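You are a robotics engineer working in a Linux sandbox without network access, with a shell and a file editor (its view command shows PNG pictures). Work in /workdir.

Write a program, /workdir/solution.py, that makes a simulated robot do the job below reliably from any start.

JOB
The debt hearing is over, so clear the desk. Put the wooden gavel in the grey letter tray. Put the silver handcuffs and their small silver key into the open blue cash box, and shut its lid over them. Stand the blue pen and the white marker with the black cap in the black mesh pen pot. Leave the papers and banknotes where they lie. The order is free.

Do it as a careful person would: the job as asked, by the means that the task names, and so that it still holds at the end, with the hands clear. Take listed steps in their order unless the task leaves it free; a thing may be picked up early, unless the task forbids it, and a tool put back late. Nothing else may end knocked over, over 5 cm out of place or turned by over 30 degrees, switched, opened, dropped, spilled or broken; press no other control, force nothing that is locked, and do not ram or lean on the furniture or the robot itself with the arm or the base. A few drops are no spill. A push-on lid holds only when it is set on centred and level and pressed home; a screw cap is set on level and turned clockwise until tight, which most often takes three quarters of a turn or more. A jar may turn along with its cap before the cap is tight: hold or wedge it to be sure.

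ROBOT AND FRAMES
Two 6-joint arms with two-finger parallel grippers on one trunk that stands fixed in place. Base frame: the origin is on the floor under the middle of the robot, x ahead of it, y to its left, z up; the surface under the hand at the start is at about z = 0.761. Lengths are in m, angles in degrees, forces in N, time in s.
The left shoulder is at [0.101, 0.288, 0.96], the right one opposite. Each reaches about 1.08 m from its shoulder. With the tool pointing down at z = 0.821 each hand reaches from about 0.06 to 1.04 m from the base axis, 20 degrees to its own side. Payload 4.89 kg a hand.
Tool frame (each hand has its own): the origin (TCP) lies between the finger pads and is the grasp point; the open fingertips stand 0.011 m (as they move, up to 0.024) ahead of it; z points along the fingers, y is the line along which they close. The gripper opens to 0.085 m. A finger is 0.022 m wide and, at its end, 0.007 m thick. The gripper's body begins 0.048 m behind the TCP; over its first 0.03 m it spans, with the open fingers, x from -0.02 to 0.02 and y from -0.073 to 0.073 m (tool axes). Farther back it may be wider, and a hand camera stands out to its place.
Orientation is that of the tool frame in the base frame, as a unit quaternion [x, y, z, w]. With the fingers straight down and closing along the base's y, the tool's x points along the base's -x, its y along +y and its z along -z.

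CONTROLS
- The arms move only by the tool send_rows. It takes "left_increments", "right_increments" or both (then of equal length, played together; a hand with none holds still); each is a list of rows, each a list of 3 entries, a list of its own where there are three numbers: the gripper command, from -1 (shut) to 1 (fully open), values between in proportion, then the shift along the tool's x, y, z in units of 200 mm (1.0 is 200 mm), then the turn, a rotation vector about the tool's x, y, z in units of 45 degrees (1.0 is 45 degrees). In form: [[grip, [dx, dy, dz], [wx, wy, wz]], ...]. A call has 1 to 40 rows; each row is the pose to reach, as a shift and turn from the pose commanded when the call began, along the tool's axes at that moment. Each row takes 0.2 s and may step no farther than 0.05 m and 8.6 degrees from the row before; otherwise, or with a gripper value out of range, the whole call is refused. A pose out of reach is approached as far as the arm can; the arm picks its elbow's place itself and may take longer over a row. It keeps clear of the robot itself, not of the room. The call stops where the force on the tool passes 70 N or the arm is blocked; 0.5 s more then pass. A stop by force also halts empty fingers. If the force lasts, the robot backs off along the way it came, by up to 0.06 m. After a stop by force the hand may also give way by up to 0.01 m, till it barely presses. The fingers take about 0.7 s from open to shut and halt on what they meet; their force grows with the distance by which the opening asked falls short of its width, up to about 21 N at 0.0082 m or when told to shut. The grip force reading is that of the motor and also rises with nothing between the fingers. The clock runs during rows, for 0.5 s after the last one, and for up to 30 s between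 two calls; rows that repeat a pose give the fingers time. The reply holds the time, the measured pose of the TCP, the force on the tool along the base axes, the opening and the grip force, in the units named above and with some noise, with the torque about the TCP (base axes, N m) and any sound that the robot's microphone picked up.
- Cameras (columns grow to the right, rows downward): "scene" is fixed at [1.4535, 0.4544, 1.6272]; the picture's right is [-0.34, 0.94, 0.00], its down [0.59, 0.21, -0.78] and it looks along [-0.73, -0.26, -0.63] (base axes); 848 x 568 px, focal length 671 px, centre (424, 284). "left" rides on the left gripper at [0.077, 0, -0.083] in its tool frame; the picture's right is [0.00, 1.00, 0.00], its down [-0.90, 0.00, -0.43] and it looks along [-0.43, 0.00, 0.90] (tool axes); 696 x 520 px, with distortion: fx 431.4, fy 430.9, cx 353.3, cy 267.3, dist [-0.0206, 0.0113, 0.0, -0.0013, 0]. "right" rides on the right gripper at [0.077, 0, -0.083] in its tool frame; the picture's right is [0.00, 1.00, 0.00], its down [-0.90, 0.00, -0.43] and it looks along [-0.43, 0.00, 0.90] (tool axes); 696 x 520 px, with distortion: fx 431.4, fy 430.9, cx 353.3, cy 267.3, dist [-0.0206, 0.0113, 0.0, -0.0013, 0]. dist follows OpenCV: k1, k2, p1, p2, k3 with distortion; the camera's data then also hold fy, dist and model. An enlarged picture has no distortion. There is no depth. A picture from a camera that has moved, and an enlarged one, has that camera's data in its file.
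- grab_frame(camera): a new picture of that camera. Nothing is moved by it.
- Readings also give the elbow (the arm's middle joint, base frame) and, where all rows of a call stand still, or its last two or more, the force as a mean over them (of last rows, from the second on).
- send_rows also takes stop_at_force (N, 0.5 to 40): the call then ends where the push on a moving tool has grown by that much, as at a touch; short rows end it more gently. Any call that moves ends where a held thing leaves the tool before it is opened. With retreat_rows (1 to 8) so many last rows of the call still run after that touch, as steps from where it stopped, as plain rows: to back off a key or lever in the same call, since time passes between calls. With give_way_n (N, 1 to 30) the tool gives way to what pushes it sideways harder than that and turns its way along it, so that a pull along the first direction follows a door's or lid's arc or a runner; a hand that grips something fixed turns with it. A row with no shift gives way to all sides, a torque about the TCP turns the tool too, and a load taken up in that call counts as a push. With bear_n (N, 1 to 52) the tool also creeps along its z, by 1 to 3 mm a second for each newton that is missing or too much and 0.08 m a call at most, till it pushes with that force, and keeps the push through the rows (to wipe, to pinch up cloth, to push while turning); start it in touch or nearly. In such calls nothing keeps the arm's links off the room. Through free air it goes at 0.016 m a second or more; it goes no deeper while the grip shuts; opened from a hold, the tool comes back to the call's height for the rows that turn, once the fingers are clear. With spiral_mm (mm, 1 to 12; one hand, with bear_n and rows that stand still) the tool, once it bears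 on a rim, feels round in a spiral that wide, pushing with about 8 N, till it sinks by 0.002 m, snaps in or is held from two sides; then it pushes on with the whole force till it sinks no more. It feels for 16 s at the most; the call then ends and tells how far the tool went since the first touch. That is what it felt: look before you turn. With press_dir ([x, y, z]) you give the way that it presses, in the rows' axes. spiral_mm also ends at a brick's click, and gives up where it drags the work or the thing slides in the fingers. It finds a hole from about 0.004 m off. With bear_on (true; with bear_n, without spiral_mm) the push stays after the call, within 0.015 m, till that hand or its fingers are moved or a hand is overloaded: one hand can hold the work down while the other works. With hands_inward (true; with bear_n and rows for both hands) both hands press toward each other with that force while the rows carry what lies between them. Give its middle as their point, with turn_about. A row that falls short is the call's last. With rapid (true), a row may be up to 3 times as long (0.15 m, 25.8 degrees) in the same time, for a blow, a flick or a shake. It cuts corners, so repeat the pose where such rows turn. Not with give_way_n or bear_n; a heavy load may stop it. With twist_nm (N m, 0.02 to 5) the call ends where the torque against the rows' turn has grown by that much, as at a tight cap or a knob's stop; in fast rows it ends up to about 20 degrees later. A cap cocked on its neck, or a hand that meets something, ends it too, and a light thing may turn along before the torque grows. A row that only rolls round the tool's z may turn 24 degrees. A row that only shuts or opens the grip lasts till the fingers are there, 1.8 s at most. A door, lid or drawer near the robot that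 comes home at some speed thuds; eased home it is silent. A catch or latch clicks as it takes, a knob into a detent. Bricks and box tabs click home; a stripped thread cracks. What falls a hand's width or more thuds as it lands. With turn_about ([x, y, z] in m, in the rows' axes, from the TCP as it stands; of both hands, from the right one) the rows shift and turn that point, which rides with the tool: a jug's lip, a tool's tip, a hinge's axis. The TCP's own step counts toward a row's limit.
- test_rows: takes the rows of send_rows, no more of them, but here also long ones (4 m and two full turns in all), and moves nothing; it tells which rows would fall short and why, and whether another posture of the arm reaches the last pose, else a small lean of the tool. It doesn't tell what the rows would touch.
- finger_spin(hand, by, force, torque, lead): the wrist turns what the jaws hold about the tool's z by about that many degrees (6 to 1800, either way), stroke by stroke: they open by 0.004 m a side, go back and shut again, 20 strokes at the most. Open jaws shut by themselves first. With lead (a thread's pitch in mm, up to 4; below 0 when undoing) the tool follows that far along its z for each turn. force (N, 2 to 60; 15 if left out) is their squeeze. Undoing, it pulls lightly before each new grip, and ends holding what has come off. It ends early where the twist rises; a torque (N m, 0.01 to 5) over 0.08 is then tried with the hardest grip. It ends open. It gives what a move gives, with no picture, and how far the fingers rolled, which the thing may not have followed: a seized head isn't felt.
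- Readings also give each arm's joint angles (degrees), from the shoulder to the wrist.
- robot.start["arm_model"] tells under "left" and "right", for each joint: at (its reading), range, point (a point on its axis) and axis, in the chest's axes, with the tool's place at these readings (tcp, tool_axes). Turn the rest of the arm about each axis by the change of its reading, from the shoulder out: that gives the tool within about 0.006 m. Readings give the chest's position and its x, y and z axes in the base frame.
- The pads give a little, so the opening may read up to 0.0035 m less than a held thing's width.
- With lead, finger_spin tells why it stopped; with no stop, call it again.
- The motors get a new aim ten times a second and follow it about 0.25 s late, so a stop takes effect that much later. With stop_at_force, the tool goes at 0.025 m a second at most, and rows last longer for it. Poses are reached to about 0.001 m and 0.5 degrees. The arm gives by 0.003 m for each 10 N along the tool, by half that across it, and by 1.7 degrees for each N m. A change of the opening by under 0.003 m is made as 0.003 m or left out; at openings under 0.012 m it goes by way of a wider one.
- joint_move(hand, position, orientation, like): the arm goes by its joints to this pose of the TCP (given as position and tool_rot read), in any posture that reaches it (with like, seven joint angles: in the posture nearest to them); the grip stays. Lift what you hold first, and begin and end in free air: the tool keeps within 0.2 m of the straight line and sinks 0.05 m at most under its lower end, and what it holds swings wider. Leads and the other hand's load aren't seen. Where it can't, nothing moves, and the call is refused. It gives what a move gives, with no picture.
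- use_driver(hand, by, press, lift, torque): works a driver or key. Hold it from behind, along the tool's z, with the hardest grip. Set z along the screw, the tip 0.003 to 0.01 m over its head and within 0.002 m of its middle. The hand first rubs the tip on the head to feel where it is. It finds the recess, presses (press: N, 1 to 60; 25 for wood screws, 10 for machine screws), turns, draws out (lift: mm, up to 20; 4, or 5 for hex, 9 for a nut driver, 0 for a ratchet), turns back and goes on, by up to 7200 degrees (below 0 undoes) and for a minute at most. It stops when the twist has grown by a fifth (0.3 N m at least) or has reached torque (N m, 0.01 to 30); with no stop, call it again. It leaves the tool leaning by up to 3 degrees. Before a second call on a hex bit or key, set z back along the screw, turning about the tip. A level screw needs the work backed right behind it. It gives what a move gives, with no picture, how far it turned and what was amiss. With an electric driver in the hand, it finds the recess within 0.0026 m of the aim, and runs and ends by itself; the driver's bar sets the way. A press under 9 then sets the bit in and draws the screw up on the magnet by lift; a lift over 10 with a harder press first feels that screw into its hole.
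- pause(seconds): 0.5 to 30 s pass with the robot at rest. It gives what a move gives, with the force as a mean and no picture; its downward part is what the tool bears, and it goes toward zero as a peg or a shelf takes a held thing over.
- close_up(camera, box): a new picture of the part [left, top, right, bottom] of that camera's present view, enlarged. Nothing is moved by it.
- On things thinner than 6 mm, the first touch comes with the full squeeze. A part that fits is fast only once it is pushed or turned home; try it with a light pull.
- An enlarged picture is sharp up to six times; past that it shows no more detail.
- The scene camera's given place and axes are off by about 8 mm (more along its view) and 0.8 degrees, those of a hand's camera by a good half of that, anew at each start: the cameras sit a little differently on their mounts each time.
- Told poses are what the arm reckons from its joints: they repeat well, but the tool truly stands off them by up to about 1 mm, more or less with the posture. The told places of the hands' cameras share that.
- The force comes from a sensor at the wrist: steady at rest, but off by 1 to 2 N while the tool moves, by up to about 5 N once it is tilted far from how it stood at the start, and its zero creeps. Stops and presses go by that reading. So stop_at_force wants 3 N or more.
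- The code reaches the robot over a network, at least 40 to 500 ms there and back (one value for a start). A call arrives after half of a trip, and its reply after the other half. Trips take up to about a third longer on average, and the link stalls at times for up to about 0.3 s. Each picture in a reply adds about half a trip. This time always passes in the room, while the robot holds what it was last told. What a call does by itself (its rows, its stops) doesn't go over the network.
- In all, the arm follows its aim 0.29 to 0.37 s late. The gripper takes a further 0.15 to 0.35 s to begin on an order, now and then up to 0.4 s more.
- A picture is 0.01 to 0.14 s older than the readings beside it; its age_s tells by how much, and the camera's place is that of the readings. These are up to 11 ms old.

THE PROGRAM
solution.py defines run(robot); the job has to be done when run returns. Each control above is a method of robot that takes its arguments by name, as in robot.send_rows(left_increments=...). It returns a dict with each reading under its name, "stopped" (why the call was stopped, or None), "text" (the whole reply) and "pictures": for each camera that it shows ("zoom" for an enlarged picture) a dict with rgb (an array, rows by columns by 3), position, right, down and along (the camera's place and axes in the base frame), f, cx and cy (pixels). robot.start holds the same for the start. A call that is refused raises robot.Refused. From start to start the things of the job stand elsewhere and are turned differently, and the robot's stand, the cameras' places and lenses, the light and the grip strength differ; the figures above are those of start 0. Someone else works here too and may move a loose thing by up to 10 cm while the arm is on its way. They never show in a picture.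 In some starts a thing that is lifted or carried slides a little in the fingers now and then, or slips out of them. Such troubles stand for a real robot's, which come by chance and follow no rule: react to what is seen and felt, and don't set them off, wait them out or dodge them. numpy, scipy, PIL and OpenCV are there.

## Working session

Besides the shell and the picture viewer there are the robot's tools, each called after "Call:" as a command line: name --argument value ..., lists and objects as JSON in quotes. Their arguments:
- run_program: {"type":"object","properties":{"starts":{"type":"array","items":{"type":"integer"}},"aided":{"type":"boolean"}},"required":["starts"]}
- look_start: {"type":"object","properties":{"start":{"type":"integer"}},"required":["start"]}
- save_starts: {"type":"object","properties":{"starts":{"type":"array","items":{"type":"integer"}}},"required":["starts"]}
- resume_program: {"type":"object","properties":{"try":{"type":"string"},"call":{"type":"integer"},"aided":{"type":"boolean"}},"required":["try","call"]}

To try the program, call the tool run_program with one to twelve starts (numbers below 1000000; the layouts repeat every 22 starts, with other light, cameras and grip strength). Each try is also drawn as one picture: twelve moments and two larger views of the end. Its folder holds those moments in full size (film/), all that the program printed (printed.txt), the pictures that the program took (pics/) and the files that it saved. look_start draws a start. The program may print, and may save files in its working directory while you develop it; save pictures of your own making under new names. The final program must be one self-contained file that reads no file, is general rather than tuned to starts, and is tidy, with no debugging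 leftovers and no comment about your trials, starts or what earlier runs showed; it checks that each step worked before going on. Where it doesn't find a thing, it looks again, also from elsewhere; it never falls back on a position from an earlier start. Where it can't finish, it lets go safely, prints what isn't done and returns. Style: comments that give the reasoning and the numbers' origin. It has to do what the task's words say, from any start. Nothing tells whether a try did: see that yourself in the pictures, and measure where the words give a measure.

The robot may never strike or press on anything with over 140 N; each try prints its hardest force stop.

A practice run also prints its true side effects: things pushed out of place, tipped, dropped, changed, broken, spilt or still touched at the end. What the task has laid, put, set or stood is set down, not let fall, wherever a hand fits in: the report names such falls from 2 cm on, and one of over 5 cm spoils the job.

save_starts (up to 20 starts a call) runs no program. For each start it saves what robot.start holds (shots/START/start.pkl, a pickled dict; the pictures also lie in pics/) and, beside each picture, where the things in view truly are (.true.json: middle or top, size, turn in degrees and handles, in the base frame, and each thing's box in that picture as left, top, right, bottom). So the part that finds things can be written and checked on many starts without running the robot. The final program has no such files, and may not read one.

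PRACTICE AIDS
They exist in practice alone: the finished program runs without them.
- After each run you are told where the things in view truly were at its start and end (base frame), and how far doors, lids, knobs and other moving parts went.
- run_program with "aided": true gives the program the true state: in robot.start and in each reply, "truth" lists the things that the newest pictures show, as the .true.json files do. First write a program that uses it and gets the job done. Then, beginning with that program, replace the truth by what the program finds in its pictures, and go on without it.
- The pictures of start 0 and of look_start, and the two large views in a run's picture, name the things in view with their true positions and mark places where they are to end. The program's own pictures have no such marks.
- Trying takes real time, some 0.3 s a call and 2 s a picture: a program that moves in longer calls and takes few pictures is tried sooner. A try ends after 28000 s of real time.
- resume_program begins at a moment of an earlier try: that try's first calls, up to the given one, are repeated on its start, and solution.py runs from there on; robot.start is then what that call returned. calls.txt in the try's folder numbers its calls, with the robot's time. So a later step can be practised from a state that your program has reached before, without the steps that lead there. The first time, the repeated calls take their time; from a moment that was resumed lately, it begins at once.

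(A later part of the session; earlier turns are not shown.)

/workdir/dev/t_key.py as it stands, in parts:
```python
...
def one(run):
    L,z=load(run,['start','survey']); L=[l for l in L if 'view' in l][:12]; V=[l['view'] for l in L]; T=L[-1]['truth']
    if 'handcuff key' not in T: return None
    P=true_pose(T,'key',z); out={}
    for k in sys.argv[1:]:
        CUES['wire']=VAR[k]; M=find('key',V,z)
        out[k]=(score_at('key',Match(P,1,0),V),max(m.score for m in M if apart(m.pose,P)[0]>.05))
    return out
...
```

```bash
cd /workdir/dev && cat p2b_find.py
```

```text
# ---------------------------------------------------------------------------
# Finding things
#
# Shadows here are pitch black and steel looks dark or bright with the angle, so
# no single picture can be trusted. Each thing is a set of marks at known heights
# ("an edge runs here", "this spot is blue"). The views are laid onto the plane of
# each height and averaged; only what truly is at that height lines up.
# ---------------------------------------------------------------------------

def ramp(values, zero, one):
    return np.clip((values - zero) / (one - zero), 0, 1)


def warmth(rgb):
    """Red against blue: wood 0.25 to 0.55, paper and glare 0.15, steel 0, blue paint below -0.2."""
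    return (rgb[..., 0] - rgb[..., 2]) / (rgb[..., 0] + rgb[..., 2] + 16)


def lightness(rgb):
    """Brightness as a share of the brightest spot within 20 cells, so also of use in shade."""
    blue = blur(rgb[..., 2], 0.7)
    return blue / (cv2.dilate(blur(blue, 1.5), np.ones((41, 41), np.uint8)) + 4)


def edge_cue(rgb):
    """Edges as complex numbers: strength up to 1 and twice the angle across the edge, so that
    dark on bright equals bright on dark. Half strength is 5 % a cell, above the wood's grain."""
    light = blur(np.log(rgb + 25), 0.6)
    along_x, along_y = (cv2.Sobel(light, cv2.CV_32F, *order, scale=1 / 8) for order in ((1, 0), (0, 1)))
    mean = np.full((1, 3), 1 / 3)
    xx, yy, xy = (blur(cv2.transform(product, mean), 0.6)
                  for product in (along_x ** 2, along_y ** 2, along_x * along_y))
    return (xx - yy + 2j * xy) / (xx + yy + 0.05 ** 2)


def wire_cue(rgb):
    """Thin bright steel: it has less colour than the wood or paint round it. On a ground
    without colour only its brightness sets it off."""
    ground = cv2.medianBlur(rgb.astype(np.uint8), 17).astype(np.float32)
    tint = warmth(ground)
    paler = ramp((tint - warmth(blur(rgb, 0.6))) * tint / (tint ** 2 + 0.01), 0.05, 0.4)
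    unlike = ramp(blur(np.abs(np.log((rgb[..., 2] + 20) / (ground[..., 2] + 20))), 0.6), 0.05, 0.25)
    return paler + (unlike - paler) * (0.2 + 0.8 * ramp(np.abs(tint), 0.12, 0.05))


CUES = {
    "edge": edge_cue,
    "wire": wire_cue,
    "blue": lambda rgb: ramp(warmth(rgb), -0.06, -0.2),
    "wood": lambda rgb: ramp(warmth(rgb), 0.1, 0.24),
    "grey": lambda rgb: (ramp(np.abs(warmth(rgb)), 0.2, 0.1) * ramp(rgb[..., 1], 8, 25)
                         * ramp(rgb[..., 1], 215, 165)),
    "white": lambda rgb: ramp(np.abs(warmth(rgb) - 0.05), 0.19, 0.09) * ramp(lightness(rgb), 0.55, 0.8),
    "black": lambda rgb: ramp(warmth(rgb), 0.26, 0.16) * ramp(lightness(rgb), 0.65, 0.45),
    "dark": lambda rgb: ramp(rgb[..., 1], 75, 30),
    "brass": lambda rgb: (ramp((rgb[..., 1] - rgb[..., 2]) / (rgb[..., 0] + 16), 0.36, 0.48)
                          * ramp(rgb[..., 0] - rgb[..., 1], 3, 12)),
}


def trace(corners, spacing):
    """Evenly spaced points on a line through the corners, and the line's direction at each."""
    corners = np.asarray(corners, float) @ (1, 1j)
    marks = np.r_[0, np.cumsum(np.abs(np.diff(corners)))]
    count = max(1, round(marks[-1] / spacing))
    places = (np.arange(count) + 0.5) / count * marks[-1]
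    return np.interp(places, marks, corners), np.angle(np.diff(corners))[np.searchsorted(marks, places) - 1]


def arc(x, y, radius, start=0, end=360):
    angles = np.radians(np.linspace(start, end, 73))
    return np.c_[x + radius * np.cos(angles), y + radius * np.sin(angles)]


def oblong(x, y):
    return [(-x, y), (-x, -y), (x, -y), (x, y), (-x, y)]


def mirrored(line):
    return [line, np.multiply(line, (1, -1))]


class Shape:
    """How a thing looks from above. A part is (cue, height, weight, lines); the positive
    weights add up to 1, the score of a perfect match. `step` is the cell of the first search
    and `least` the score from which a match counts."""

    def __init__(self, step, least, parts):
        self.step, self.least, self.marks = step, least, []
        for cue, height, weight, lines in parts:
            points, angles = map(np.concatenate, zip(*(trace(line, 3 * step) for line in lines)))
            weights = np.full(len(points), weight / len(points), complex)
            self.marks.append((cue, height, points, weights * (-np.exp(2j * angles) if cue == "edge" else 1)))
        self.radius = max(np.abs(points).max() for _, _, points, _ in self.marks)
        # From this far a hand's camera has the whole thing in view, with the fingers well above it.
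        self.view_distance = 0.18 + max(self.radius, *(1.2 * part[1] for part in parts))

    def turned(self, yaw):
        spin = np.exp(1j * np.radians(yaw))
        for cue, height, points, weights in self.marks:
            yield cue, height, points * spin, np.conj(weights * spin ** 2 if cue == "edge" else weights)

    def evidence(self, views, grid, level):
        """The views' mean for each cue and height, and under "seen" where any view reached.
        Near views count for more, and black shadow for next to nothing."""
        maps = {}
        for height in {mark[1] for mark in self.marks}:
            cues = {cue for cue, at, _, _ in self.marks if at == height}
            total, sums = np.zeros(grid.shape, np.float32), dict.fromkeys(cues, 0)
            for view in views:
                rgb, size = view.flatten(grid, level + height)
                if np.isfinite(size).any():
                    lit = cv2.dilate(cv2.max(rgb[..., 0], rgb[..., 2]), np.ones((9, 9), np.uint8))
                    weight = (0.001 / size) ** 2 * (0.02 + ramp(lit, 10, 50))
                    total += weight
                    for cue in cues:
                        sums[cue] = sums[cue] + weight * CUES[cue](rgb)
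            maps.update({(cue, height): sums[cue] / (total + 0.02) for cue in cues})
            maps["seen", height] = total / (total + 0.02)
        return maps

    def candidates(self, views, level, low, high, count):
        """The best few rough places (x, y, yaw), from trying every cell and turn."""
        pad = int(self.radius / self.step) + 2
        grid = Grid(np.subtract(low, pad * self.step), np.add(high, pad * self.step), self.step)
        planes = {key: (np.float32(image.real), np.float32(image.imag))
                  for key, image in self.evidence(views, grid, level).items()}
        rows, columns = np.subtract(grid.shape, 2 * pad)
        yaws = np.linspace(0, 360, 2 * int(1.1 * self.radius / self.step), endpoint=False)
        best, best_yaw = np.full((rows, columns), -1, np.float32), np.zeros((rows, columns))
        for yaw in yaws:
            score = np.zeros((rows, columns), np.float32)
            for cue, height, points, weights in self.turned(yaw):
                for point, weight in zip(np.round(points / self.step) + pad * (1 + 1j), weights):
                    u, v = int(point.real), int(point.imag)
                    for plane, factor in zip(planes[cue, height], (weight.real, -weight.imag)):
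                        if factor:
                            cv2.scaleAdd(plane[v:v + rows, u:u + columns], factor, score, score)
            best_yaw[score > best] = yaw
            best = np.maximum(best, score)
        places = []
        for _ in range(count):
            _, top, _, (u, v) = cv2.minMaxLoc(best)
            if top > 0.05:
                places.append(np.r_[grid.place(u + pad, v + pad), best_yaw[v, u]])
            cv2.circle(best, (u, v), pad // 3, -1, cv2.FILLED)
        return places

    def refine(self, views, level, place):
        """Polish a rough place on cells half the size. Gives the pose and its score over `least`."""
        span = self.radius + 8 * self.step
        grid = Grid(np.subtract(place[:2], span), np.add(place[:2], span), 0.55 * self.step)
        maps = self.evidence(views, grid, level)

        def tally(x, y, yaw, seen=False):
            total = 0.0
            for cue, height, points, weights in self.turned(yaw):
                cells = (points + complex(x - grid.low[0], y - grid.low[1])) / grid.step
                if seen:
                    cue, weights = "seen", np.abs(weights) if cue == "edge" else np.maximum(weights.real, 0)
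                total += (ndimage.map_coordinates(maps[cue, height], [cells.imag, cells.real], order=1)
                          @ weights).real
            return total

        scale = np.array([1, 1, np.degrees(1 / self.radius)]) * self.step
        fit = optimize.minimize(lambda v: -tally(*(place + v * scale)), np.zeros(3), method="Nelder-Mead",
                                options={"initial_simplex": np.vstack([-np.ones(3) / 2, np.eye(3)]),
                                         "xatol": 0.05, "fatol": 1e-3})
        x, y, yaw = place + fit.x * scale
        # What is hidden is not held against a match, as long as most of it is in sight.
        return shift(x, y, level) @ turn(Z, yaw), -fit.fun / max(tally(x, y, yaw, seen=True), 0.7) / self.least


# All sizes were measured in calibrated, flattened pictures, and the floors by touch.
# A thing's frame lies on the desk under its middle, with x along its length.
BOX_HALF, BOX_RIM, BOX_TOP = (0.125, 0.084), 0.053, 0.082
HINGE, LID_REACH, LID_THICKNESS, LID_OPEN = shift(0, 0.086, 0.054), 0.173, 0.028, 105.0
TRAY_HALF, TRAY_RIM = (0.165, 0.1175), 0.065
POT_RADIUS, POT_RIM = 0.04, 0.098
FLOOR = 0.004  # of all three containers
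GAVEL_HEAD = -0.119  # x of the head's middle; the handle ends at 0.141
KEY_RING = 0.012  # x of the middle of the key's ring
CHAIN = 0.07  # from eye to eye, with 4 mm of slack

# colour: the cue that the barrel shows between the two x of `stretch`.
Pen = collections.namedtuple("Pen", "length radius colour stretch")
PENS = {"pen": Pen(0.142, 0.005, "blue", (-0.06, 0.022)), "marker": Pen(0.135, 0.009, "white", (-0.056, 0.018))}


class Cuff:
    """One of the two cuffs, lying on its face 1 or -1. The figures are mm about the middle of
    its ring, with the chain's eye on the x axis. `cheek` is the circle (x, y, radius) that
    the outer edge of the ring's thick, fixed half follows; the other half is the thin bow."""

    def __init__(self, face, eye, cheek, outer, inner):
        scale = np.array([1, face, 1]) / 1000
        self.face, self.eye, self.cheek = face, eye / 1000, cheek * scale
        self.outlines = [outer * scale[:2], inner * scale[:2]]
        self.length = self.eye - self.outlines[0][:, 0].min()
        self.steel = [arc(*self.cheek[:2], self.cheek[2] - 0.0035, -160 * face, -30 * face),
                      np.add(oblong(0.004, 0.006), (self.eye - 0.017, 0.003 * face))]


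CUFFS = [Cuff(face, *figures) for figures in (
    (49, (-2, -5, 29),
     [(40, -11), (25, -14), (20, -23), (13, -30), (5, -33), (-4, -34), (-13, -31), (-21, -26), (-26, -18),
      (-30, -9), (-30, 4), (-24, 16), (-17, 24), (-9, 28), (0, 31), (9, 30), (17, 27), (24, 19), (42, 16), (40, -11)],
     [(-23, 2), (-23, -9), (-20, -18), (-13, -23), (-6, -25), (3, -25), (11, -21), (18, -14), (22, -4),
      (21, 18), (14, 24), (5, 27), (-4, 25), (-12, 22), (-19, 15), (-23, 2)]),
    (59, (-5, 6, 34),
     [(51, -6), (31, -10), (20, -18), (8, -25), (-3, -28), (-14, -26), (-24, -21), (-31, -13), (-35, -3),
      (-34, 6), (-21, 17), (-10, 24), (0, 27), (11, 25), (28, 18), (52, 15), (51, -6)],
     [(-29, 3), (-28, -7), (-22, -15), (-12, -20), (-3, -22), (8, -19), (18, -13), (24, -5), (24, 13),
      (16, 17), (6, 19), (-5, 19), (-16, 14), (-29, 3)])) for face in (1, -1)]


def handle_height(x, upright):
    """The gavel's handle slopes down from the head, which stands on a face or lies on its side."""
    return np.interp(x, (GAVEL_HEAD, 0.125), (0.0365 if upright else 0.023, 0.011))


def gavel_shape(upright):
    if upright:
        parts = [("edge", 0.066, 0.15, [arc(GAVEL_HEAD + 0.003, 0, 0.02)]),
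                 ("brass", 0.033, 0.1, [arc(GAVEL_HEAD, 0, 0.021)])]
    else:
        parts = [("edge", 0.026, 0.15, [np.add(oblong(0.022, 0.033), (GAVEL_HEAD, 0))]),
                 ("brass", 0.04, 0.1, [[(GAVEL_HEAD - 0.015, 0), (GAVEL_HEAD + 0.015, 0)]])]
    outline = [(-0.095, 0.005), (-0.04, 0.005), (0.04, 0.008), (0.125, 0.011)]
    for start, end, edge, dark in zip(outline, outline[1:], (0.15, 0.2, 0.15), (0.05, 0.1, 0.1)):
        height = handle_height((start[0] + end[0]) / 2, upright)
        parts += [("edge", height, edge, mirrored([start, end])), ("dark", height, dark, [[(start[0], 0), (end[0], 0)]])]
    parts.append(("dark", handle_height(0, upright), -0.15, mirrored([(-0.07, 0.015), (0.04, 0.017)])))
    return Shape(0.003, 0.69, parts)


# For each thing, one shape for each way that it can lie. Each least score is about
# midway between what the thing itself and what the desk's other things score.
SHAPES = {
    "cash box": [Shape(0.005, 0.68, [
        ("edge", BOX_RIM, 0.35, [oblong(*BOX_HALF)]),
        ("blue", BOX_RIM, 0.3, [oblong(0.118, 0.077)]),
        ("blue", BOX_RIM, -0.2, [oblong(0.137, 0.096)[:4]]),
        # The open lid leans back behind the +y side.
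        ("blue", 0.14, 0.1, [[(-0.115, 0.12), (0.115, 0.12)]]),
        ("blue", 0.216, 0.15, [[(-0.115, 0.142), (0.115, 0.142)]]),
        ("edge", 0.216, 0.1, [[(-0.115, 0.13), (0.115, 0.13)]])])],
    "letter tray": [Shape(0.005, 0.56, [
        ("edge", TRAY_RIM, 0.5, mirrored([(-0.164, 0.09), (-0.164, 0.117), (0.164, 0.117), (0.164, 0)])),
        ("edge", 0.02, 0.1, [[(-0.163, -0.08), (-0.163, 0.08)]]),  # the low front
        ("grey", 0.02, 0.4, [oblong(0.145, 0.095), oblong(0.08, 0.04)]),
        ("grey", 0.02, -0.3, [oblong(0.2, 0.15)])])],
    "pen pot": [Shape(0.0025, 0.53, [
        ("edge", POT_RIM - 0.001, 0.55, [arc(0, 0, 0.0392)]),
        ("edge", FLOOR, 0.3, [arc(0, 0, 0.039)]),
        ("grey", FLOOR, 0.15, [arc(0, 0, 0.027)])])],
    "gavel": [gavel_shape(upright) for upright in (True, False)],
    "key": [Shape(0.001, 0.68, [
        ("wire", 0.002, 0.6, [arc(KEY_RING, 0, 0.0072)]),
        ("wire", 0.002, 0.4, [[(-0.02, 0), (0.004, 0)]]),
        ("wire", 0.002, -0.4, mirrored([(-0.015, 0.005), (0.002, 0.005)])),
        ("wire", 0.002, -0.15, [[(-0.03, 0), (-0.023, 0)]]),
        ("wire", 0.002, -0.25, [arc(KEY_RING, 0, 0.0025)]),
        ("wire", 0.002, -0.4, [arc(KEY_RING, 0, 0.012, -150, 150)])])],
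    "handcuffs": [Shape(0.0015, 0.49, [
        ("edge", 0.006, 1, cuff.outlines),
        ("blue", 0.006, -0.2, cuff.steel),
        ("wood", 0.006, -0.2, cuff.steel)]) for cuff in CUFFS],
    "pen": [Shape(0.002, 0.66, [
        ("edge", 0.005, 0.4, mirrored([(-0.06, 0.005), (0.055, 0.005), (0.068, 0.002)])),
        ("blue", 0.005, 0.6, [[(-0.061, 0), (0.023, 0)]]),
        ("blue", 0.005, -0.3, [[(0.024, 0), (0.054, 0)], [(-0.074, 0), (-0.062, 0)]]),
        ("blue", 0.005, -0.5, mirrored([(-0.06, 0.011), (0.02, 0.011)])),
        ("wood", 0.005, -0.2, [[(0.025, 0), (0.06, 0)]])])],
    "marker": [Shape(0.0025, 0.66, [
        ("edge", 0.009, 0.25, mirrored([(-0.067, 0.008), (0.02, 0.008), (0.065, 0.009)])),
        ("edge", 0.015, 0.2, [[(x, y - 0.001), (x, y)] for x in (-0.058, 0.02) for y in (-0.003, 0.004)]),
        ("white", 0.012, 0.35, mirrored([(-0.056, 0.004), (0.017, 0.004)])),
        ("black", 0.012, 0.2, mirrored([(0.023, 0.004), (0.055, 0.004)])),
        ("white", 0.009, -0.1, mirrored([(-0.056, 0.015), (0.015, 0.015)])),
        ("white", 0.012, -0.15, [[(-0.066, 0), (-0.06, 0)]])])],
}

BARE_DESK = Shape(0.004, 1, [("edge", 0, -1, [oblong(0.04, 0.04)]), ("wood", 0, 1, [oblong(0.04, 0.04)])])

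# score: from 1 on, the match counts. form: which of the thing's shapes it is.
Match = collections.namedtuple("Match", "pose score form")


def find(name, views, level, near=None, within=0.14):
    """Matches for a thing, best first, on the whole desk or round a point."""
    low, high = (DESK_LOW, DESK_HIGH) if near is None else (near[:2] - within, near[:2] + within)
    rises = (0, 0.005, 0.01) if name == "handcuffs" and near is not None else (0,)  # one may lie on the other
    matches = [Match(*shape.refine(views, level + rise, place), form)
               for rise in rises for form, shape in enumerate(SHAPES[name])
               for place in shape.candidates(views, level + rise, low, high, 5)]
    return sorted(matches, key=lambda match: -match.score)


def score_at(name, match, views):
    """How well other views bear a match out."""
    x, y, level = match.pose[:3, 3]
    return SHAPES[name][match.form].refine(views, level, np.array([x, y, heading(match.pose[:, 0])]))[1]


def eye_of(match):
    return carry(match.pose, CUFFS[match.form].eye * X)


def with_other_cuff(matches):
    """The best match of a cuff and, if it shows, that of the other one at the chain's far end."""
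    first = matches[0]
    others = [match for match in matches if match.form // 2 != first.form // 2 and match.score > 0.85
              and 0.012 < np.linalg.norm(eye_of(match) - eye_of(first)) < CHAIN + 0.02
              and apart(match.pose, first.pose)[0] > 0.02]
    return [first, *others[:1]]


def find_standing(name, views, pot):
    """A pen in the pot has its foot anywhere on the floor and leans anywhere on the rim. Of all
    such lines, take the one that best shows the pen's outline and its coloured stretch."""
    length, radius, colour, stretch = PENS[name]
    images = [{cue: CUES[cue](view.rgb.astype(np.float32)) * view.clear for cue in ("edge", "wood", colour)}
              for view in views]
    along = np.linspace(-0.46, 0.46, 24) * length
    coloured = (stretch[0] < along) & (along < stretch[1])

    def ends(lines):
        feet, rims = (carry(pot, np.c_[lines[:, i:i + 2], np.full(len(lines), z)]) for i, z in ((0, FLOOR), (2, POT_RIM)))
        return feet, unit(rims - feet)

    def tally(lines, end):
        feet, axes = ends(lines)
        points, total = feet[:, None] + (length / 2 + end * along)[:, None] * axes[:, None], 0
        for view, image in zip(views, images):
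            slant = np.cross(axes[:, None], unit(points - view.pose[:3, 3]))
            aside = radius * unit(slant)
            across = unit(view.project(points + aside) - view.project(points)) @ (1, -1j)
            inside, beside, wood, edges = (
                np.array([view.sample(image[cue], points + side * offset * aside) for side in (-1, 1)])
                for cue, offset in ((colour, 0.45), (colour, 1.7), ("wood", 0.45), ("edge", 1)))
            edges, inside = (edges * across ** 2).real, inside.mean(0)
            marks = (edges.mean(0) + edges.min(0) - 0.6 * wood.mean(0)
                     + np.where(coloured, 2 * (inside - beside.mean(0)), -inside))
            # Seen end on, a line is a mere spot and proves nothing.
            total += (marks * ramp(np.linalg.norm(slant, axis=2), 0.1, 0.5)).mean(1)
        beyond = np.maximum(np.linalg.norm(lines.reshape(-1, 2, 2), axis=2) - room - 0.003, 0).sum(1)
        return total / len(views) - 100 * beyond

    room = POT_RADIUS - 0.002 - radius
    feet = np.vstack([arc(0, 0, room * share)[:-1:stride] for share, stride in ((0.15, 24), (0.45, 6), (0.75, 4), (1, 3))])
    lines = np.array([(*foot, *rim) for foot in feet for rim in arc(0, 0, room)[:-1]])
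    fits = [(optimize.minimize(lambda line: -tally(line[None], end)[0], line, method="Nelder-Mead",
                               options={"initial_simplex": line + 0.003 * np.eye(5, 4), "xatol": 3e-4, "fatol": 0.01}))
            for end in (1, -1) for line in lines[np.argsort(-tally(lines, end))[:8]]]
    fit = min(fits, key=lambda fit: fit.fun)
    (foot,), (axis,) = ends(fit.x[None])
    attitude = turn(Z, heading(axis)) @ turn(Y, -np.degrees(np.arcsin(axis[2])))
    return Match(shift(*foot) @ attitude @ shift(length / 2, 0, -radius), -fit.fun / 0.62, 0)
```

```bash
cd /workdir/dev && cat p3b_job.py
```

```text
# ---------------------------------------------------------------------------
# Moving one hand at a time
# ---------------------------------------------------------------------------

def cheapest(options, complaint):
    """The option, a tuple that begins with its cost, that costs least."""
    best = min(options, key=lambda option: option[0], default=[np.inf])
    if not np.isfinite(best[0]):
        raise Setback(complaint)
    return best


class Mover:
    TOUCH = 4.0  # N; just above the force sensor's wander in motion

    def __init__(self, robot):
        self.robot, self.arms = robot, Arms(robot)
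        self.room = Room(0.761)  # the desk's height as told, until it is measured
        self.hand = "left"
        self.load = None  # balls round what the hand holds, in the tool frame

    @property
    def tool(self):
        return self.arms.pose(self.hand)

    @property
    def opening(self):
        return self.arms.opening(self.hand)

    def switch_to(self, hand):
        self.hand = hand
        self.room.set_idle_arm(OTHER[hand], self.arms.pose(OTHER[hand]))

    def park(self, hand):
        self.switch_to(hand)
        if apart(self.tool, self.room.parking(hand))[0] > 0.02:
            self.go(self.room.parking(hand))

    def use(self, hand):
        """Work with this hand from now on, with the other one out of the way."""
        self.park(OTHER[hand])
        self.switch_to(hand)

    def each_hand(self, hands=SIDE):
        """For planning: each hand in turn, as if the other one were parked."""
        for hand in hands:
            self.room.set_idle_arm(OTHER[hand], self.room.parking(OTHER[hand]))
            yield hand
        self.switch_to(self.hand)

    def strain(self, hand, poses, opening, load=None, skip=()):
        """For each pose a cost that grows near obstacles and joint limits; inf if impossible."""
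        gaps = self.room.clearance(hand, poses, opening, load, skip)
        _, _, elbow, _, bend, roll = np.abs(posture(hand, poses)[0].T)
        cost = (3 * ramp(gaps, 0.035, 0) ** 2 + ramp(elbow, 40, 14) + ramp(elbow, 140, 156)
                + ramp(bend, 35, 62) + 0.5 * ramp(roll, 130, 171))
        return np.where(gaps > 0.002, cost, np.inf)

    def effort(self, poses):
        """A small cost for each pose that grows with how far the joints have to turn."""
        return np.abs(posture(self.hand, poses)[0] - posture(self.hand, self.tool)[0]).max(1) / 200

    def move(self, *legs, speed=0.05, **options):
        stopped = self.arms.follow(self.hand, legs, speed, **options)
        if stopped:
            raise Setback(stopped)

    def go(self, *poses, skip=(), spare=()):
        """Travel to the first of the poses to which there is a clear way."""
        routes = (legs for pose in poses
                  for legs in self.room.routes(self.hand, self.tool, pose, self.opening, self.load, skip, spare))
        legs = next((legs for legs in routes if self.arms.reaches(self.hand, np.concatenate(legs))), None)
        if legs is None:
            raise Setback("there is no clear way for the arm")
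        self.move(*legs, speed=Arms.FAST if self.load is None else 0.14)
        way, angle = apart(self.tool, legs[-1][-1])
        if way > 0.008 or angle > 4:
            raise Setback("the hand fell short of its goal")

    def feel(self, path, force=TOUCH, speed=0.024):
        """Move gently along the path; tells whether the tool touched something."""
        stopped = self.arms.follow(self.hand, [path], speed, stop_at_force=force)
        if stopped and "force" not in stopped:
            raise Setback(stopped)
        return bool(stopped)

    def rise(self, height):
        self.move([raised(self.hand, self.tool, self.tool[2, 3] + height)])

    def open_to(self, opening):
        if opening != self.arms.asked[self.hand]:
            self.arms.grip(self.hand, opening)


# ---------------------------------------------------------------------------
# Looking
# ---------------------------------------------------------------------------

def camera_at(point, distance, way, lean, spin):
    """The tool pose from which the camera looks at a point, slanting by `lean` toward `way`."""
    return (shift(*point) @ turn(Z, way) @ turn(Y, -lean) @ turn(Z, spin) @ shift(z=distance)
            @ DOWN @ turn(Z, 90) @ inverse(CAMERA))


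class Observer(Mover):
    # Views that together cover one arm's half of the desk: x, y, distance, way, lean, spin.
    SURVEY = [(0.40, 0.50, 0.52, 0, 0, 30), (0.42, 0.15, 0.52, -30, 0, 0), (0.55, -0.12, 0.5, -40, 20, 30),
              (0.88, 0.03, 0.44, -25, 22, 120), (0.78, 0.45, 0.48, 0, 10, 90)]
    HINT = 0.7  # a match that scores this much is worth a closer look

    def __init__(self, robot):
        super().__init__(robot)
        self.mounts = {camera: np.eye(4) for camera in (*SIDE, "scene")}
        self.overview = []
        self.looks = collections.defaultdict(list)  # for each thing, the views aimed at it so far
        self.matches = {}  # where each thing is; the handcuffs have a match for each cuff
        self.laid = set()  # the things that were held until they rested in their containers
        self.scene_errors = {}  # from each container's pose to where the scene camera puts it

    def place(self, name):
        return self.matches[name][0].pose

    def middle(self, name):
        return np.mean([match.pose[:3, 3] for match in self.matches[name]], 0)

    def note(self, name, *matches):
        self.matches[name] = matches
        self.room.blocks.update(blocks_of(name, matches[0].pose))

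    def container_at(self, point):
        for name, half in (("cash box", BOX_HALF), ("letter tray", TRAY_HALF)):
            if name in self.matches and (np.abs(carry(inverse(self.place(name)), point))[:2] < half).all():
                return name
        return None

    def level(self, name, point):
        """The height of what the thing would lie on at this point."""
        return self.room.desk + (FLOOR if name in HOMES and self.container_at(point) else 0)

    def snap(self, camera):
        picture = self.robot.grab_frame(camera=camera)["pictures"][camera]
        return View(camera, picture, self.mounts, self.opening)

    def survey(self):
        """Views of the whole desk. Each survey takes them from slightly other places."""
        views, offset = [], 0.04 * np.sin(np.array([1, 2]) * len(self.overview))
        for hand, side in SIDE.items():
            self.use(hand)
            self.open_to(0)  # shut fingers hide least
            for x, y, distance, way, lean, spin in self.SURVEY:
                point = (x + offset[0], side * (y + offset[1]), self.room.desk)
                with contextlib.suppress(Setback):
                    self.go(camera_at(point, distance, side * way, lean, side * spin))
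                    views.append(self.snap(hand))
        self.overview += views
        return views

    def get_bearings(self):
        """Calibrate the cameras, measure the desk's height and get a first place for each thing."""
        start = {camera: View(camera, picture, self.mounts, FULL_OPENING)
                 for camera, picture in self.robot.start["pictures"].items()}
        views = [start[hand] for hand in SIDE] + self.survey()
        self.room.desk = calibrate(views, self.mounts, self.room.desk)
        for name in SHAPES:
            for match in find(name, views, self.room.desk)[:1]:
                self.note(name, match)
        for name in CONTAINERS:
            if name not in self.matches or self.matches[name][0].score < 1:
                self.locate(name)
            for match in find(name, [start["scene"]], self.room.desk, self.middle(name), 0.05)[:1]:
                self.scene_errors[name] = match.pose @ inverse(self.place(name))
        return True

    def look(self, name, point, distance):
        """One more view of a point, from a side that the last ones did not have, so that
        the arm's shadow and the glare fall elsewhere. The point is put 10 degrees above the
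        picture's middle, well clear of the fingers."""
        ways = {hand: np.linalg.norm((point - shoulder(hand))[:2]) for hand in SIDE}
        self.use(self.hand if 0.35 < ways[self.hand] < 0.75 else min(ways, key=ways.get))
        aim = CAMERA @ turn(X, -10) @ inverse(CAMERA)
        poses = np.array([camera_at(point, distance * far, way, lean, spin - way) @ aim
                          for far in (1, 1.3, 1.7) for lean in (0, 18, 34)
                          for way in range(0, 360 if lean else 1, 45) for spin in range(0, 360, 30)])
        cameras = poses @ CAMERA
        eyes = cameras[:, :3, 3]
        sight_lines = np.dstack([np.linspace(point, eyes, 30, axis=1)[:, 2:], np.zeros((len(eyes), 28))])
        cost = (self.strain(self.hand, poses, self.opening) + self.effort(poses)
                + 9 * (self.room.clearance(self.hand, poses, self.opening) < 0.04)
                + 9 * (self.room.headroom(poses, 0) < 0)
                + 4 * ramp(self.room.gap(sight_lines, (name, *PENS)), 0.02, 0)
                + np.linalg.norm(eyes - point - distance * Z, axis=1) / distance)
        for view in self.looks[name][-3:]:
            cost += 2 * ramp(np.linalg.norm(eyes - view.pose[:3, 3], axis=1), 0.5 * distance, 0)
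            cost += 0.6 * ramp(cameras[:, :3, 0] @ view.pose[:3, 0], 0.5, 1)
        self.go(*(poses[i] for i in np.argsort(cost)[:12] if np.isfinite(cost[i])))
        self.open_to(0)
        self.looks[name].append(self.snap(self.hand))

    def sight(self, name, point):
        """Look closely round a point until views from different sides agree on the thing."""
        distance = SHAPES[name][0].view_distance
        point = np.r_[point[:2], self.room.desk]
        self.look(name, point, distance)
        for count in (2, 3, 4):
            self.look(name, point, distance)
            matches = find(name, self.looks[name][-count:], self.level(name, point), point)
            if not matches or matches[0].score < 0.9:
                continue
            matches = with_other_cuff(matches) if name == "handcuffs" else matches[:1]
            aimed_at, point = point, np.mean([match.pose[:3, 3] for match in matches], 0)
            if matches[0].score >= 1 and np.linalg.norm(point - aimed_at) < distance / 5:
                self.note(name, *matches)
                return True
        return False

    def leads(self, name):
        """Where to look for a thing: where it last was, round there, and then anywhere."""
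        def hints(matches):
            points = []
            for match in matches:
                if match.score > self.HINT and all(apart(match.pose, shift(*point))[0] > 0.06 for point in points):
                    points.append(match.pose[:3, 3])
            return points[:3]

        if name in self.matches:
            last = np.r_[self.middle(name)[:2], self.room.desk]
            yield last
            for _ in range(2):
                self.look(name, last, 0.44)
            yield from hints(find(name, self.looks[name][-2:], self.room.desk, last, 0.32))
        yield from hints(find(name, self.survey(), self.room.desk))

    def locate(self, name):
        if not any(self.sight(name, point) for point in self.leads(name)):
            raise Setback(f"no sign of the {name} on the desk")

    def is_home(self, name):
        """Look for a thing, wherever it is, and tell whether it is in its container."""
        if name in PENS:
            self.locate("pen pot")
            match = find_standing(name, self.looks["pen pot"][-2:], self.place("pen pot"))
            if match.score >= 1 and np.linalg.norm(self.middle(name) - self.middle("pen pot")) < 0.2:
                self.note(name, match)
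                return True
        try:
            self.locate(name)
        except Setback:
            if name not in self.laid:
                raise
            return True  # it was felt to rest in its container, and it is nowhere else
        if name == "handcuffs" and name not in self.laid and len(self.matches[name]) < 2:
            return False  # after a slip, the cuff that does not show may hang outside the wall
        ends = [carry(match.pose, HANDLING[name][match.form].load[end, :3])
                for match in self.matches[name] for end in (0, -1)]
        return all(self.container_at(point) == HOMES[name] for point in ends)

    def containers_moved(self):
        """A loaded hand's camera is half blind, so the scene camera tells whether someone has
        shifted a container. One that the arm merely hides is not seen anywhere else."""
        views, moved = [self.snap("scene")], False
        for name, error in self.scene_errors.items():
            expected = error @ self.place(name)
            score = score_at(name, self.matches[name][0]._replace(pose=expected), views)
            for match in find(name, views, self.room.desk, expected[:3, 3], 0.11)[:1]:
                if match.score > max(1.1, score + 0.3):
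                    self.note(name, match._replace(pose=inverse(error) @ match.pose))
                    moved = True
        return moved

    def untidiness(self, points):
        """0 where the surveys saw nothing but bare wood within 4 cm, up to 1 elsewhere."""
        grid = Grid(DESK_LOW, DESK_HIGH, BARE_DESK.step)
        maps = BARE_DESK.evidence(self.overview, grid, self.room.desk)
        untidy = blur(np.abs(maps["edge", 0]) + 0.3 * (1 - maps["wood", 0]), 2)
        untidy = cv2.dilate(untidy, np.ones((21, 21), np.uint8))
        cells = (points - grid.low) / grid.step
        return ndimage.map_coordinates(untidy, [cells[..., 1], cells[..., 0]], order=1, cval=1)


# ---------------------------------------------------------------------------
# The job
# ---------------------------------------------------------------------------

class Hold:
    """One way to take a thing as it lies."""

    def __init__(self, name, hand, match, grip):
        self.name, self.hand, self.match, self.grip = name, hand, match, grip
        self.handling = HANDLING[name][match.form]
        self.tool = match.pose @ grip.pose
        # A pen may go in either end first; its frame is turned so that +x is the foot.
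        self.in_hand = turn(Z, 180) @ grip.pose if name in PENS and grip.pose[0, 3] > 0 else grip.pose


class Job(Observer):
    ATTEMPTS = 10
    HAND_OVER = 14.0  # the cost of passing a thing to the other hand; any direct way costs less

    def __init__(self, robot):
        super().__init__(robot)
        self.mishaps = []  # tool poses at which taking or setting down failed

    def mistrust(self, poses):
        """For each pose a cost that steers the next attempt away from those that failed."""
        poses = np.reshape(poses, (-1, 4, 4))
        return sum((np.linalg.norm(poses[:, :3, 3] - mishap[:3, 3], axis=1) < 0.025)
                   * (0.5 + (np.abs(poses - mishap).max((1, 2)) < 0.1)) for mishap in self.mishaps)

    # Planning ---------------------------------------------------------------
< truncated lines 312-320 >
...mp(self.room.gap(balls, (hold.name, HOMES[hold.name])), 0.012, -0.008)).reshape(len(ways), -1)
        return (costs.max(1) + costs.mean(1) + self.mistrust(ways[:, -1] @ hold.in_hand)
                + 3 * np.linalg.norm((ways[:, 0] - hold.match.pose)[:, :2, 3], axis=1))

    def best_berth(self, hold):
        """The cost and the thing's poses of the easiest way into its container."""
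        berths = hold.handling.berths
        ways = self.place(HOMES[hold.name]) @ np.array([berth.way for berth in berths])
        costs = self.way_costs(hold, ways) + [berth.cost for berth in berths]
        return costs.min(), ways[costs.argmin()]

    def best_lift(self, hold):
        """The cost and the tool poses of lifting a thing off the desk. To follow the chain's
        arc at the end of its reach, the hand may lean outward about the held cuff's eye."""
        if hold.name != "handcuffs":
            return 0, [shift(z=HOVER) @ hold.tool]
        eye = eye_of(hold.match)
        points = eye + np.outer(np.linspace(CHAIN, 0.165, 5), Z)
        for other in self.matches[hold.name]:
            if other is not hold.match:
                points = carry(other.pose, chain_arc(CUFFS[other.form]))
        axis, options = np.cross(eye - shoulder(hold.hand), Z), []
        for lean in (0, 12, 24, 36):
            path = [shift(*point) @ turn(axis, min(lean, 18 + 9 * step)) @ shift(*-eye) @ hold.tool
                    for step, point in enumerate([*points, points[-1] + 0.03 * Z])]
            strain = np.minimum(self.strain(hold.hand, path, 0), 6)
            options.append((strain.mean() + lean / 60, [shift(z=0.012) @ hold.tool, *path]))
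        return min(options, key=lambda option: option[0])

    def holds(self, name, matches, hands=SIDE):
        """The holds worth weighing, each with a cost that counts both ends of the trip.
        Of two cuffs, the upper one and the one that shows more clearly is preferred."""
        best, top = np.inf, max(match.pose[2, 3] for match in matches)
        for hand, match in ((hand, match) for hand in self.each_hand(hands) for match in matches):
            doubt = 3 * ramp(match.score, 1.1, 0.85) + 3 * ramp(top - match.pose[2, 3], 0.003, 0.01)
            for grip in HANDLING[name][match.form].grips:
                hold = Hold(name, hand, match, grip)
                strain = self.strain(hand, [hold.tool, shift(z=HOVER) @ hold.tool], grip.opening, skip=(name,))
                cost = doubt + grip.cost + np.max(strain + self.mistrust(hold.tool))
                if cost < best:
                    cost += self.best_lift(hold)[0] + min(self.best_berth(hold)[0], self.HAND_OVER)
                    best = min(best, cost)
                    yield cost, hold

    # Taking -----------------------------------------------------------------

    def check_held(self, hold):
        if self.opening < 0.001 or abs(self.opening - hold.grip.width) > 0.007:
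            raise Setback(f"the fingers stand {self.opening:.4f} m apart, so they do not hold it properly")

    def take(self, hold):
        name, grip = hold.name, hold.grip
        self.use(hold.hand)
        self.open_to(grip.opening)
        self.go(shift(z=HOVER) @ hold.tool, skip=(name,))
        # The hand's own shadow can hide the thing, so a second try at the same spot goes by feel.
        first_try = not np.any(self.mistrust(hold.tool))
        self.mishaps.append(hold.tool)
        if self.containers_moved() or first_try and score_at(name, hold.match, [self.snap(self.hand)]) < 0.55:
            raise Setback("things are no longer where they were seen")
        self.move([shift(z=HOVER - 0.01) @ hold.tool])
        if name == "gavel":
            if self.feel([hold.tool]):
                raise Setback("the fingers met something beside the handle")
        else:
            if not self.feel([shift(z=0.005) @ hold.tool]):
                self.feel([shift(z=-0.02) @ hold.tool], speed=0.008)
            elif first_try:
                raise Setback("the fingers did not come down on the desk beside it")
            # The fingertips advance as they shut; the key is too thin for any more room under them.
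            self.rise(tip_reach(grip.width) - tip_reach(grip.opening) + (0 if name == "key" else 0.0005))
        if grip.width > 0.012:  # met at speed, a light thing squirts out from under the pads
            self.open_to(grip.width + 0.002)
            self.open_to(grip.width - 0.0011)
        self.open_to(0)
        self.check_held(hold)
        self.load = moved_balls(inverse(grip.pose)[None], hold.handling.load)[0]
        self.room.blocks.pop(name, None)
        self.laid.discard(name)
        self.move([within_reach(self.hand, pose) for pose in self.best_lift(hold)[1]])
        self.check_held(hold)
        self.mishaps.pop()

    def draw_clear(self, name):
        """Slide a thing that lies too near a wall for the open hand out under one fingertip."""
        match = self.matches[name][0]
        handling, options = HANDLING[name][match.form], []
        if self.room.gap(moved_balls(match.pose[None], handling.load), (name,)) > 0.06:
            raise Setback("neither hand can reach it")
        for hand in self.each_hand():
            for end, way, pitch, flip in itertools.product((0, -1), range(0, 360, 30), (25, 40), FLIPS):
                spot = carry(match.pose @ handling.grips[end].pose, tip_reach(0) * Z)
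                tool, pull = shift(*spot) @ turn(Z, way) @ pinch(0, pitch, flip, 0), shift(*carry(turn(Z, way), 0.05 * X))
                room = self.room.gap(moved_balls((pull @ match.pose)[None], handling.load), (name,))[0]
                path = [shift(z=HOVER) @ tool, tool, pull @ tool]
                cost = np.max(self.strain(hand, path, 0, skip=(name,)) + self.mistrust(tool))
                options.append((cost + 6 * ramp(room, 0.06, 0), hand, tool, pull))
        _, hand, tool, pull = cheapest(options, "neither hand can get at it")
        self.use(hand)
        self.open_to(0)
        self.go(shift(z=HOVER) @ tool, skip=(name,))
        self.mishaps.append(tool)
        if self.feel([shift(z=-0.012) @ tool], speed=0.012):
            self.move([pull @ self.tool], speed=0.02, bear_n=self.TOUCH, press_dir=(-self.tool[2, :3]).tolist())
            self.note(name, match._replace(pose=pull @ match.pose))
        self.rise(HOVER)

    # Setting down -----------------------------------------------------------

    def set_down(self, hold, way):
        """Lower the thing along its way, from the first pose on, until it rests; then let go."""
        poses = way @ hold.in_hand
        self.check_held(hold)
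        force, guarded = self.TOUCH - 1, poses[1:-1]  # the pot is easily tipped
        if hold.name == "handcuffs":  # they take their own 2.4 N off the hand as they land
            self.move(poses[1:-2], speed=0.08)  # so far the hand stays above the rim
            force, guarded = self.TOUCH + 2, poses[-2:-1]
        if not self.feel([*guarded, shift(z=0.008) @ poses[-1]], force):
            self.feel([shift(z=-0.015) @ poses[-1]], self.TOUCH - 1, speed=0.008)
        if self.tool[2, 3] - poses[-1, 2, 3] > 0.018:  # let go from there, it would fall
            self.mishaps.append(poses[-1])
            self.rise(max(poses[0, 2, 3] - self.tool[2, 3], 0.02))
            raise Setback("it met something on the way down")
        self.open_to(self.opening + 0.014)
        self.load = None
        self.note(hold.name, hold.match._replace(pose=way[-1]))
        back = self.tool @ shift(z=-0.025)
        self.move([back, within_reach(self.hand, shift(z=0.045) @ back)])

    def put(self, hold):
        """Bring the held thing into its container; tells whether this hand can reach that."""
        spare = {"lid", *CONTAINERS} - {HOMES[hold.name]} | {"cash box"}
        for _ in range(3):
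            cost, way = self.best_berth(hold)
            if not np.isfinite(cost):
                return False
            try:
                self.go(way[0] @ hold.in_hand, spare=spare)
                if not self.containers_moved():
                    self.set_down(hold, way)
                    self.laid.add(hold.name)
                    return True
            except Setback:
                if self.load is None or self.opening < 0.001:
                    raise
                self.mishaps.append(way[-1] @ hold.in_hand)
        return False

    def lay_aside(self, hold):
        """Set the held thing down on bare wood, if possible where the other hand can go on with it."""
        spots = np.array([shift(x, y, self.room.desk) @ turn(Z, yaw) for x in np.arange(0.35, 0.86, 0.04)
                          for y in np.arange(-0.24, 0.25, 0.04) for yaw in range(0, 360, 30)])
        ways = spots[:, None] @ np.array(hold.handling.laying)
        footprints = np.hstack([moved_balls(ways[:, end], hold.handling.load) for end in (0, -1)])
        footprints[..., 2] = self.room.desk
        costs = (self.way_costs(hold, ways[:, [0, -1]]) + 10 * self.untidiness(footprints[..., :2]).max(1)
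                 + 9 * ramp(self.room.gap(footprints), 0.07, 0.02))
        options = []
        for i in np.argsort(costs)[:200:5]:
            onward = self.holds(hold.name, [hold.match._replace(pose=ways[i, -1])], [OTHER[self.hand]])
            options.append((costs[i] + min((cost for cost, _ in onward), default=2 * self.HAND_OVER), ways[i]))
        way = cheapest(options, "there is no bare spot to lay it on")[1]
        self.go(way[0] @ hold.in_hand)
        self.set_down(hold, way)

    def clear_away(self, name):
        """Tells whether the thing is in its container; if it is not, brings it a step nearer."""
        if self.is_home(name):
            return True
        holds = list(self.holds(name, self.matches[name]))
        if not holds:
            self.draw_clear(name)
            return False
        hold = cheapest(holds, "neither hand can take it")[1]
        try:
            self.take(hold)
            if not self.put(hold):
                self.lay_aside(hold)
        finally:
            if self.load is not None:  # the search for a thing that slipped out begins under the hand
                self.matches[name] = [hold.match._replace(pose=shift(*self.tool[:2, 3], self.room.desk))]
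        return False

    # The lid ----------------------------------------------------------------

    def swing_lid(self):
        options = []
        for hand in self.each_hand():
            for along, tilt, slant, flip in itertools.product((-0.09, -0.04, 0.04, 0.09), (55, 45, 35),
                                                              (0, -20, 20, -40, 40), FLIPS):
                path = lid_path(self.place("cash box"), along, tilt, slant, flip)
                cost = np.max(self.strain(hand, path, LID_GAP, skip=("cash box", "lid")) + self.mistrust(path[1]))
                options.append((cost + abs(along) * 5 + (55 - tilt) / 20 + abs(slant) / 40, hand, path))
        _, hand, path = cheapest(options, "neither hand can follow it")
        self.mishaps.append(path[1])
        self.use(hand)
        self.open_to(LID_GAP)
        self.go(path[0])
        if self.containers_moved() or self.feel(path[1:2]):
            raise Setback("its edge is not where it was seen")
        self.move(path[2:-1], speed=0.06)
        self.move(path[-1:], speed=0.015)
        self.rise(0.07)

    def shut_lid(self):
        """Swing the lid down if it stands open, then feel whether it lies at its shut height."""
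        clicks = self.arms.clicks
        if self.sight("cash box", self.middle("cash box")):
            self.swing_lid()
        box = self.place("cash box")
        self.scene_errors.pop("cash box", None)
        self.room.blocks["lid"] += blocks_of("shut lid", box)["lid"]
        self.open_to(0)
        # Just behind the catch, and clear of the carrying handle.
        poses = np.array([box @ shift(0, -0.062, BOX_TOP) @ turn(Z, yaw) @ pinch(0, pitch, flip, 0)
                          for yaw in range(0, 360, 30) for pitch in (0, 20) for flip in FLIPS])
        costs = self.strain(self.hand, shift(z=0.03) @ poses, 0) + self.effort(poses) + lean_of(poses) / 40
        top = poses[np.argmin(costs)]
        self.go(shift(z=0.03) @ top)
        if not self.feel([shift(z=-0.01) @ top], speed=0.012) or self.tool[2, 3] - top[2, 3] > 0.012:
            raise Setback("it does not lie on the rim")
        # A catch takes up to 40 N; one that has clicked already is only tried lightly.
        self.feel([shift(z=-0.02) @ top], 10 if self.arms.clicks > clicks else 40, speed=0.006)
        height = self.tool[2, 3] - top[2, 3]
        self.rise(0.05)
        if height > 0.003:
            raise Setback(f"it stays {height:.3f} m open")
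        self.room.blocks.update(blocks_of("shut lid", box))
        return True

    # Keeping at it ----------------------------------------------------------

    def let_go(self):
        """Free the hand after a setback. What it still holds is first lowered until it rests."""
        if self.load is not None and self.opening > 0.001:
            with contextlib.suppress(Setback):
                self.feel([shift(z=self.room.desk - self.tool[2, 3]) @ self.tool], self.TOUCH + 2)
        self.load = None
        if self.arms.asked[self.hand] == 0 and self.opening > 0.001:
            self.open_to(self.opening + 0.014)
        if self.tool[2, 3] < self.room.desk + 0.25:
            self.rise(0.06)

    def persist(self, subject, step, *arguments):
        """Repeat a step until it tells that it is done."""
        for _ in range(self.ATTEMPTS):
            try:
                if step(*arguments):
                    return True
            except (Setback, self.robot.Refused) as setback:
                print(f"{subject}: {setback}")
                with contextlib.suppress(Setback, self.robot.Refused):
                    self.let_go()
        return False

    def work(self):
        """Gives what is left undone. The gavel goes first, which makes room round the handcuffs,
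        and the pens last, because in the pot they stand in the arms' way."""
        if not self.persist("survey", self.get_bearings):
            return ["nothing was moved, because the desk could not be made out"]
        undone = {}
        for name in ("gavel", "key", "handcuffs", "lid", "marker", "pen"):
            if name != "lid":
                if not self.persist(name, self.clear_away, name):
                    undone[name] = f"the {name} could not be seen in the {HOMES[name]}"
            elif "key" in undone or "handcuffs" in undone or not self.persist(name, self.shut_lid):
                undone[name] = "the cash box is not shut"
        for hand in (self.hand, OTHER[self.hand]):
            with contextlib.suppress(Setback):
                self.park(hand)
        return list(undone.values())


def run(robot):
    undone = Job(robot).work()
    print("Not done: " + "; ".join(undone) if undone else "The desk is cleared.")
```

```bash
cd /workdir/dev && sed -i 's/for m in M if apart(m.pose,P)\[0\]>.05))/for m in M if apart(m.pose,P)[0]>.05) if any(apart(m.pose,P)[0]>.05 for m in M) else 0)/' t_key.py && timeout 570 python t_key.py old a b c d
```

```text
old 25 true [0.43 0.89 0.96 0.98 1.03 1.06] med 1.16 false [0.77 0.82 0.9  0.95] margin [-0.48  0.22  0.26  0.26  0.33  0.34]
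a 25 true [0.79 1.2  1.21 1.23 1.24 1.25] med 1.29 false [0.76 0.77 0.77 0.99] margin [0.15 0.33 0.45 0.49 0.52 0.55]
b 25 true [0.77 1.03 1.08 1.08 1.09 1.09] med 1.19 false [0.76 0.77 0.78 0.9 ] margin [0.03 0.3  0.36 0.37 0.38 0.39]
c 25 true [0.77 1.04 1.07 1.07 1.08 1.1 ] med 1.17 false [0.74 0.79 0.81 0.86] margin [0.03 0.29 0.35 0.38 0.4  0.41]
d 25 true [0.78 1.02 1.06 1.07 1.07 1.09] med 1.14 false [0.95 0.95 0.96 1.03] margin [-0.05  0.11  0.15  0.18  0.2   0.2 ]
```

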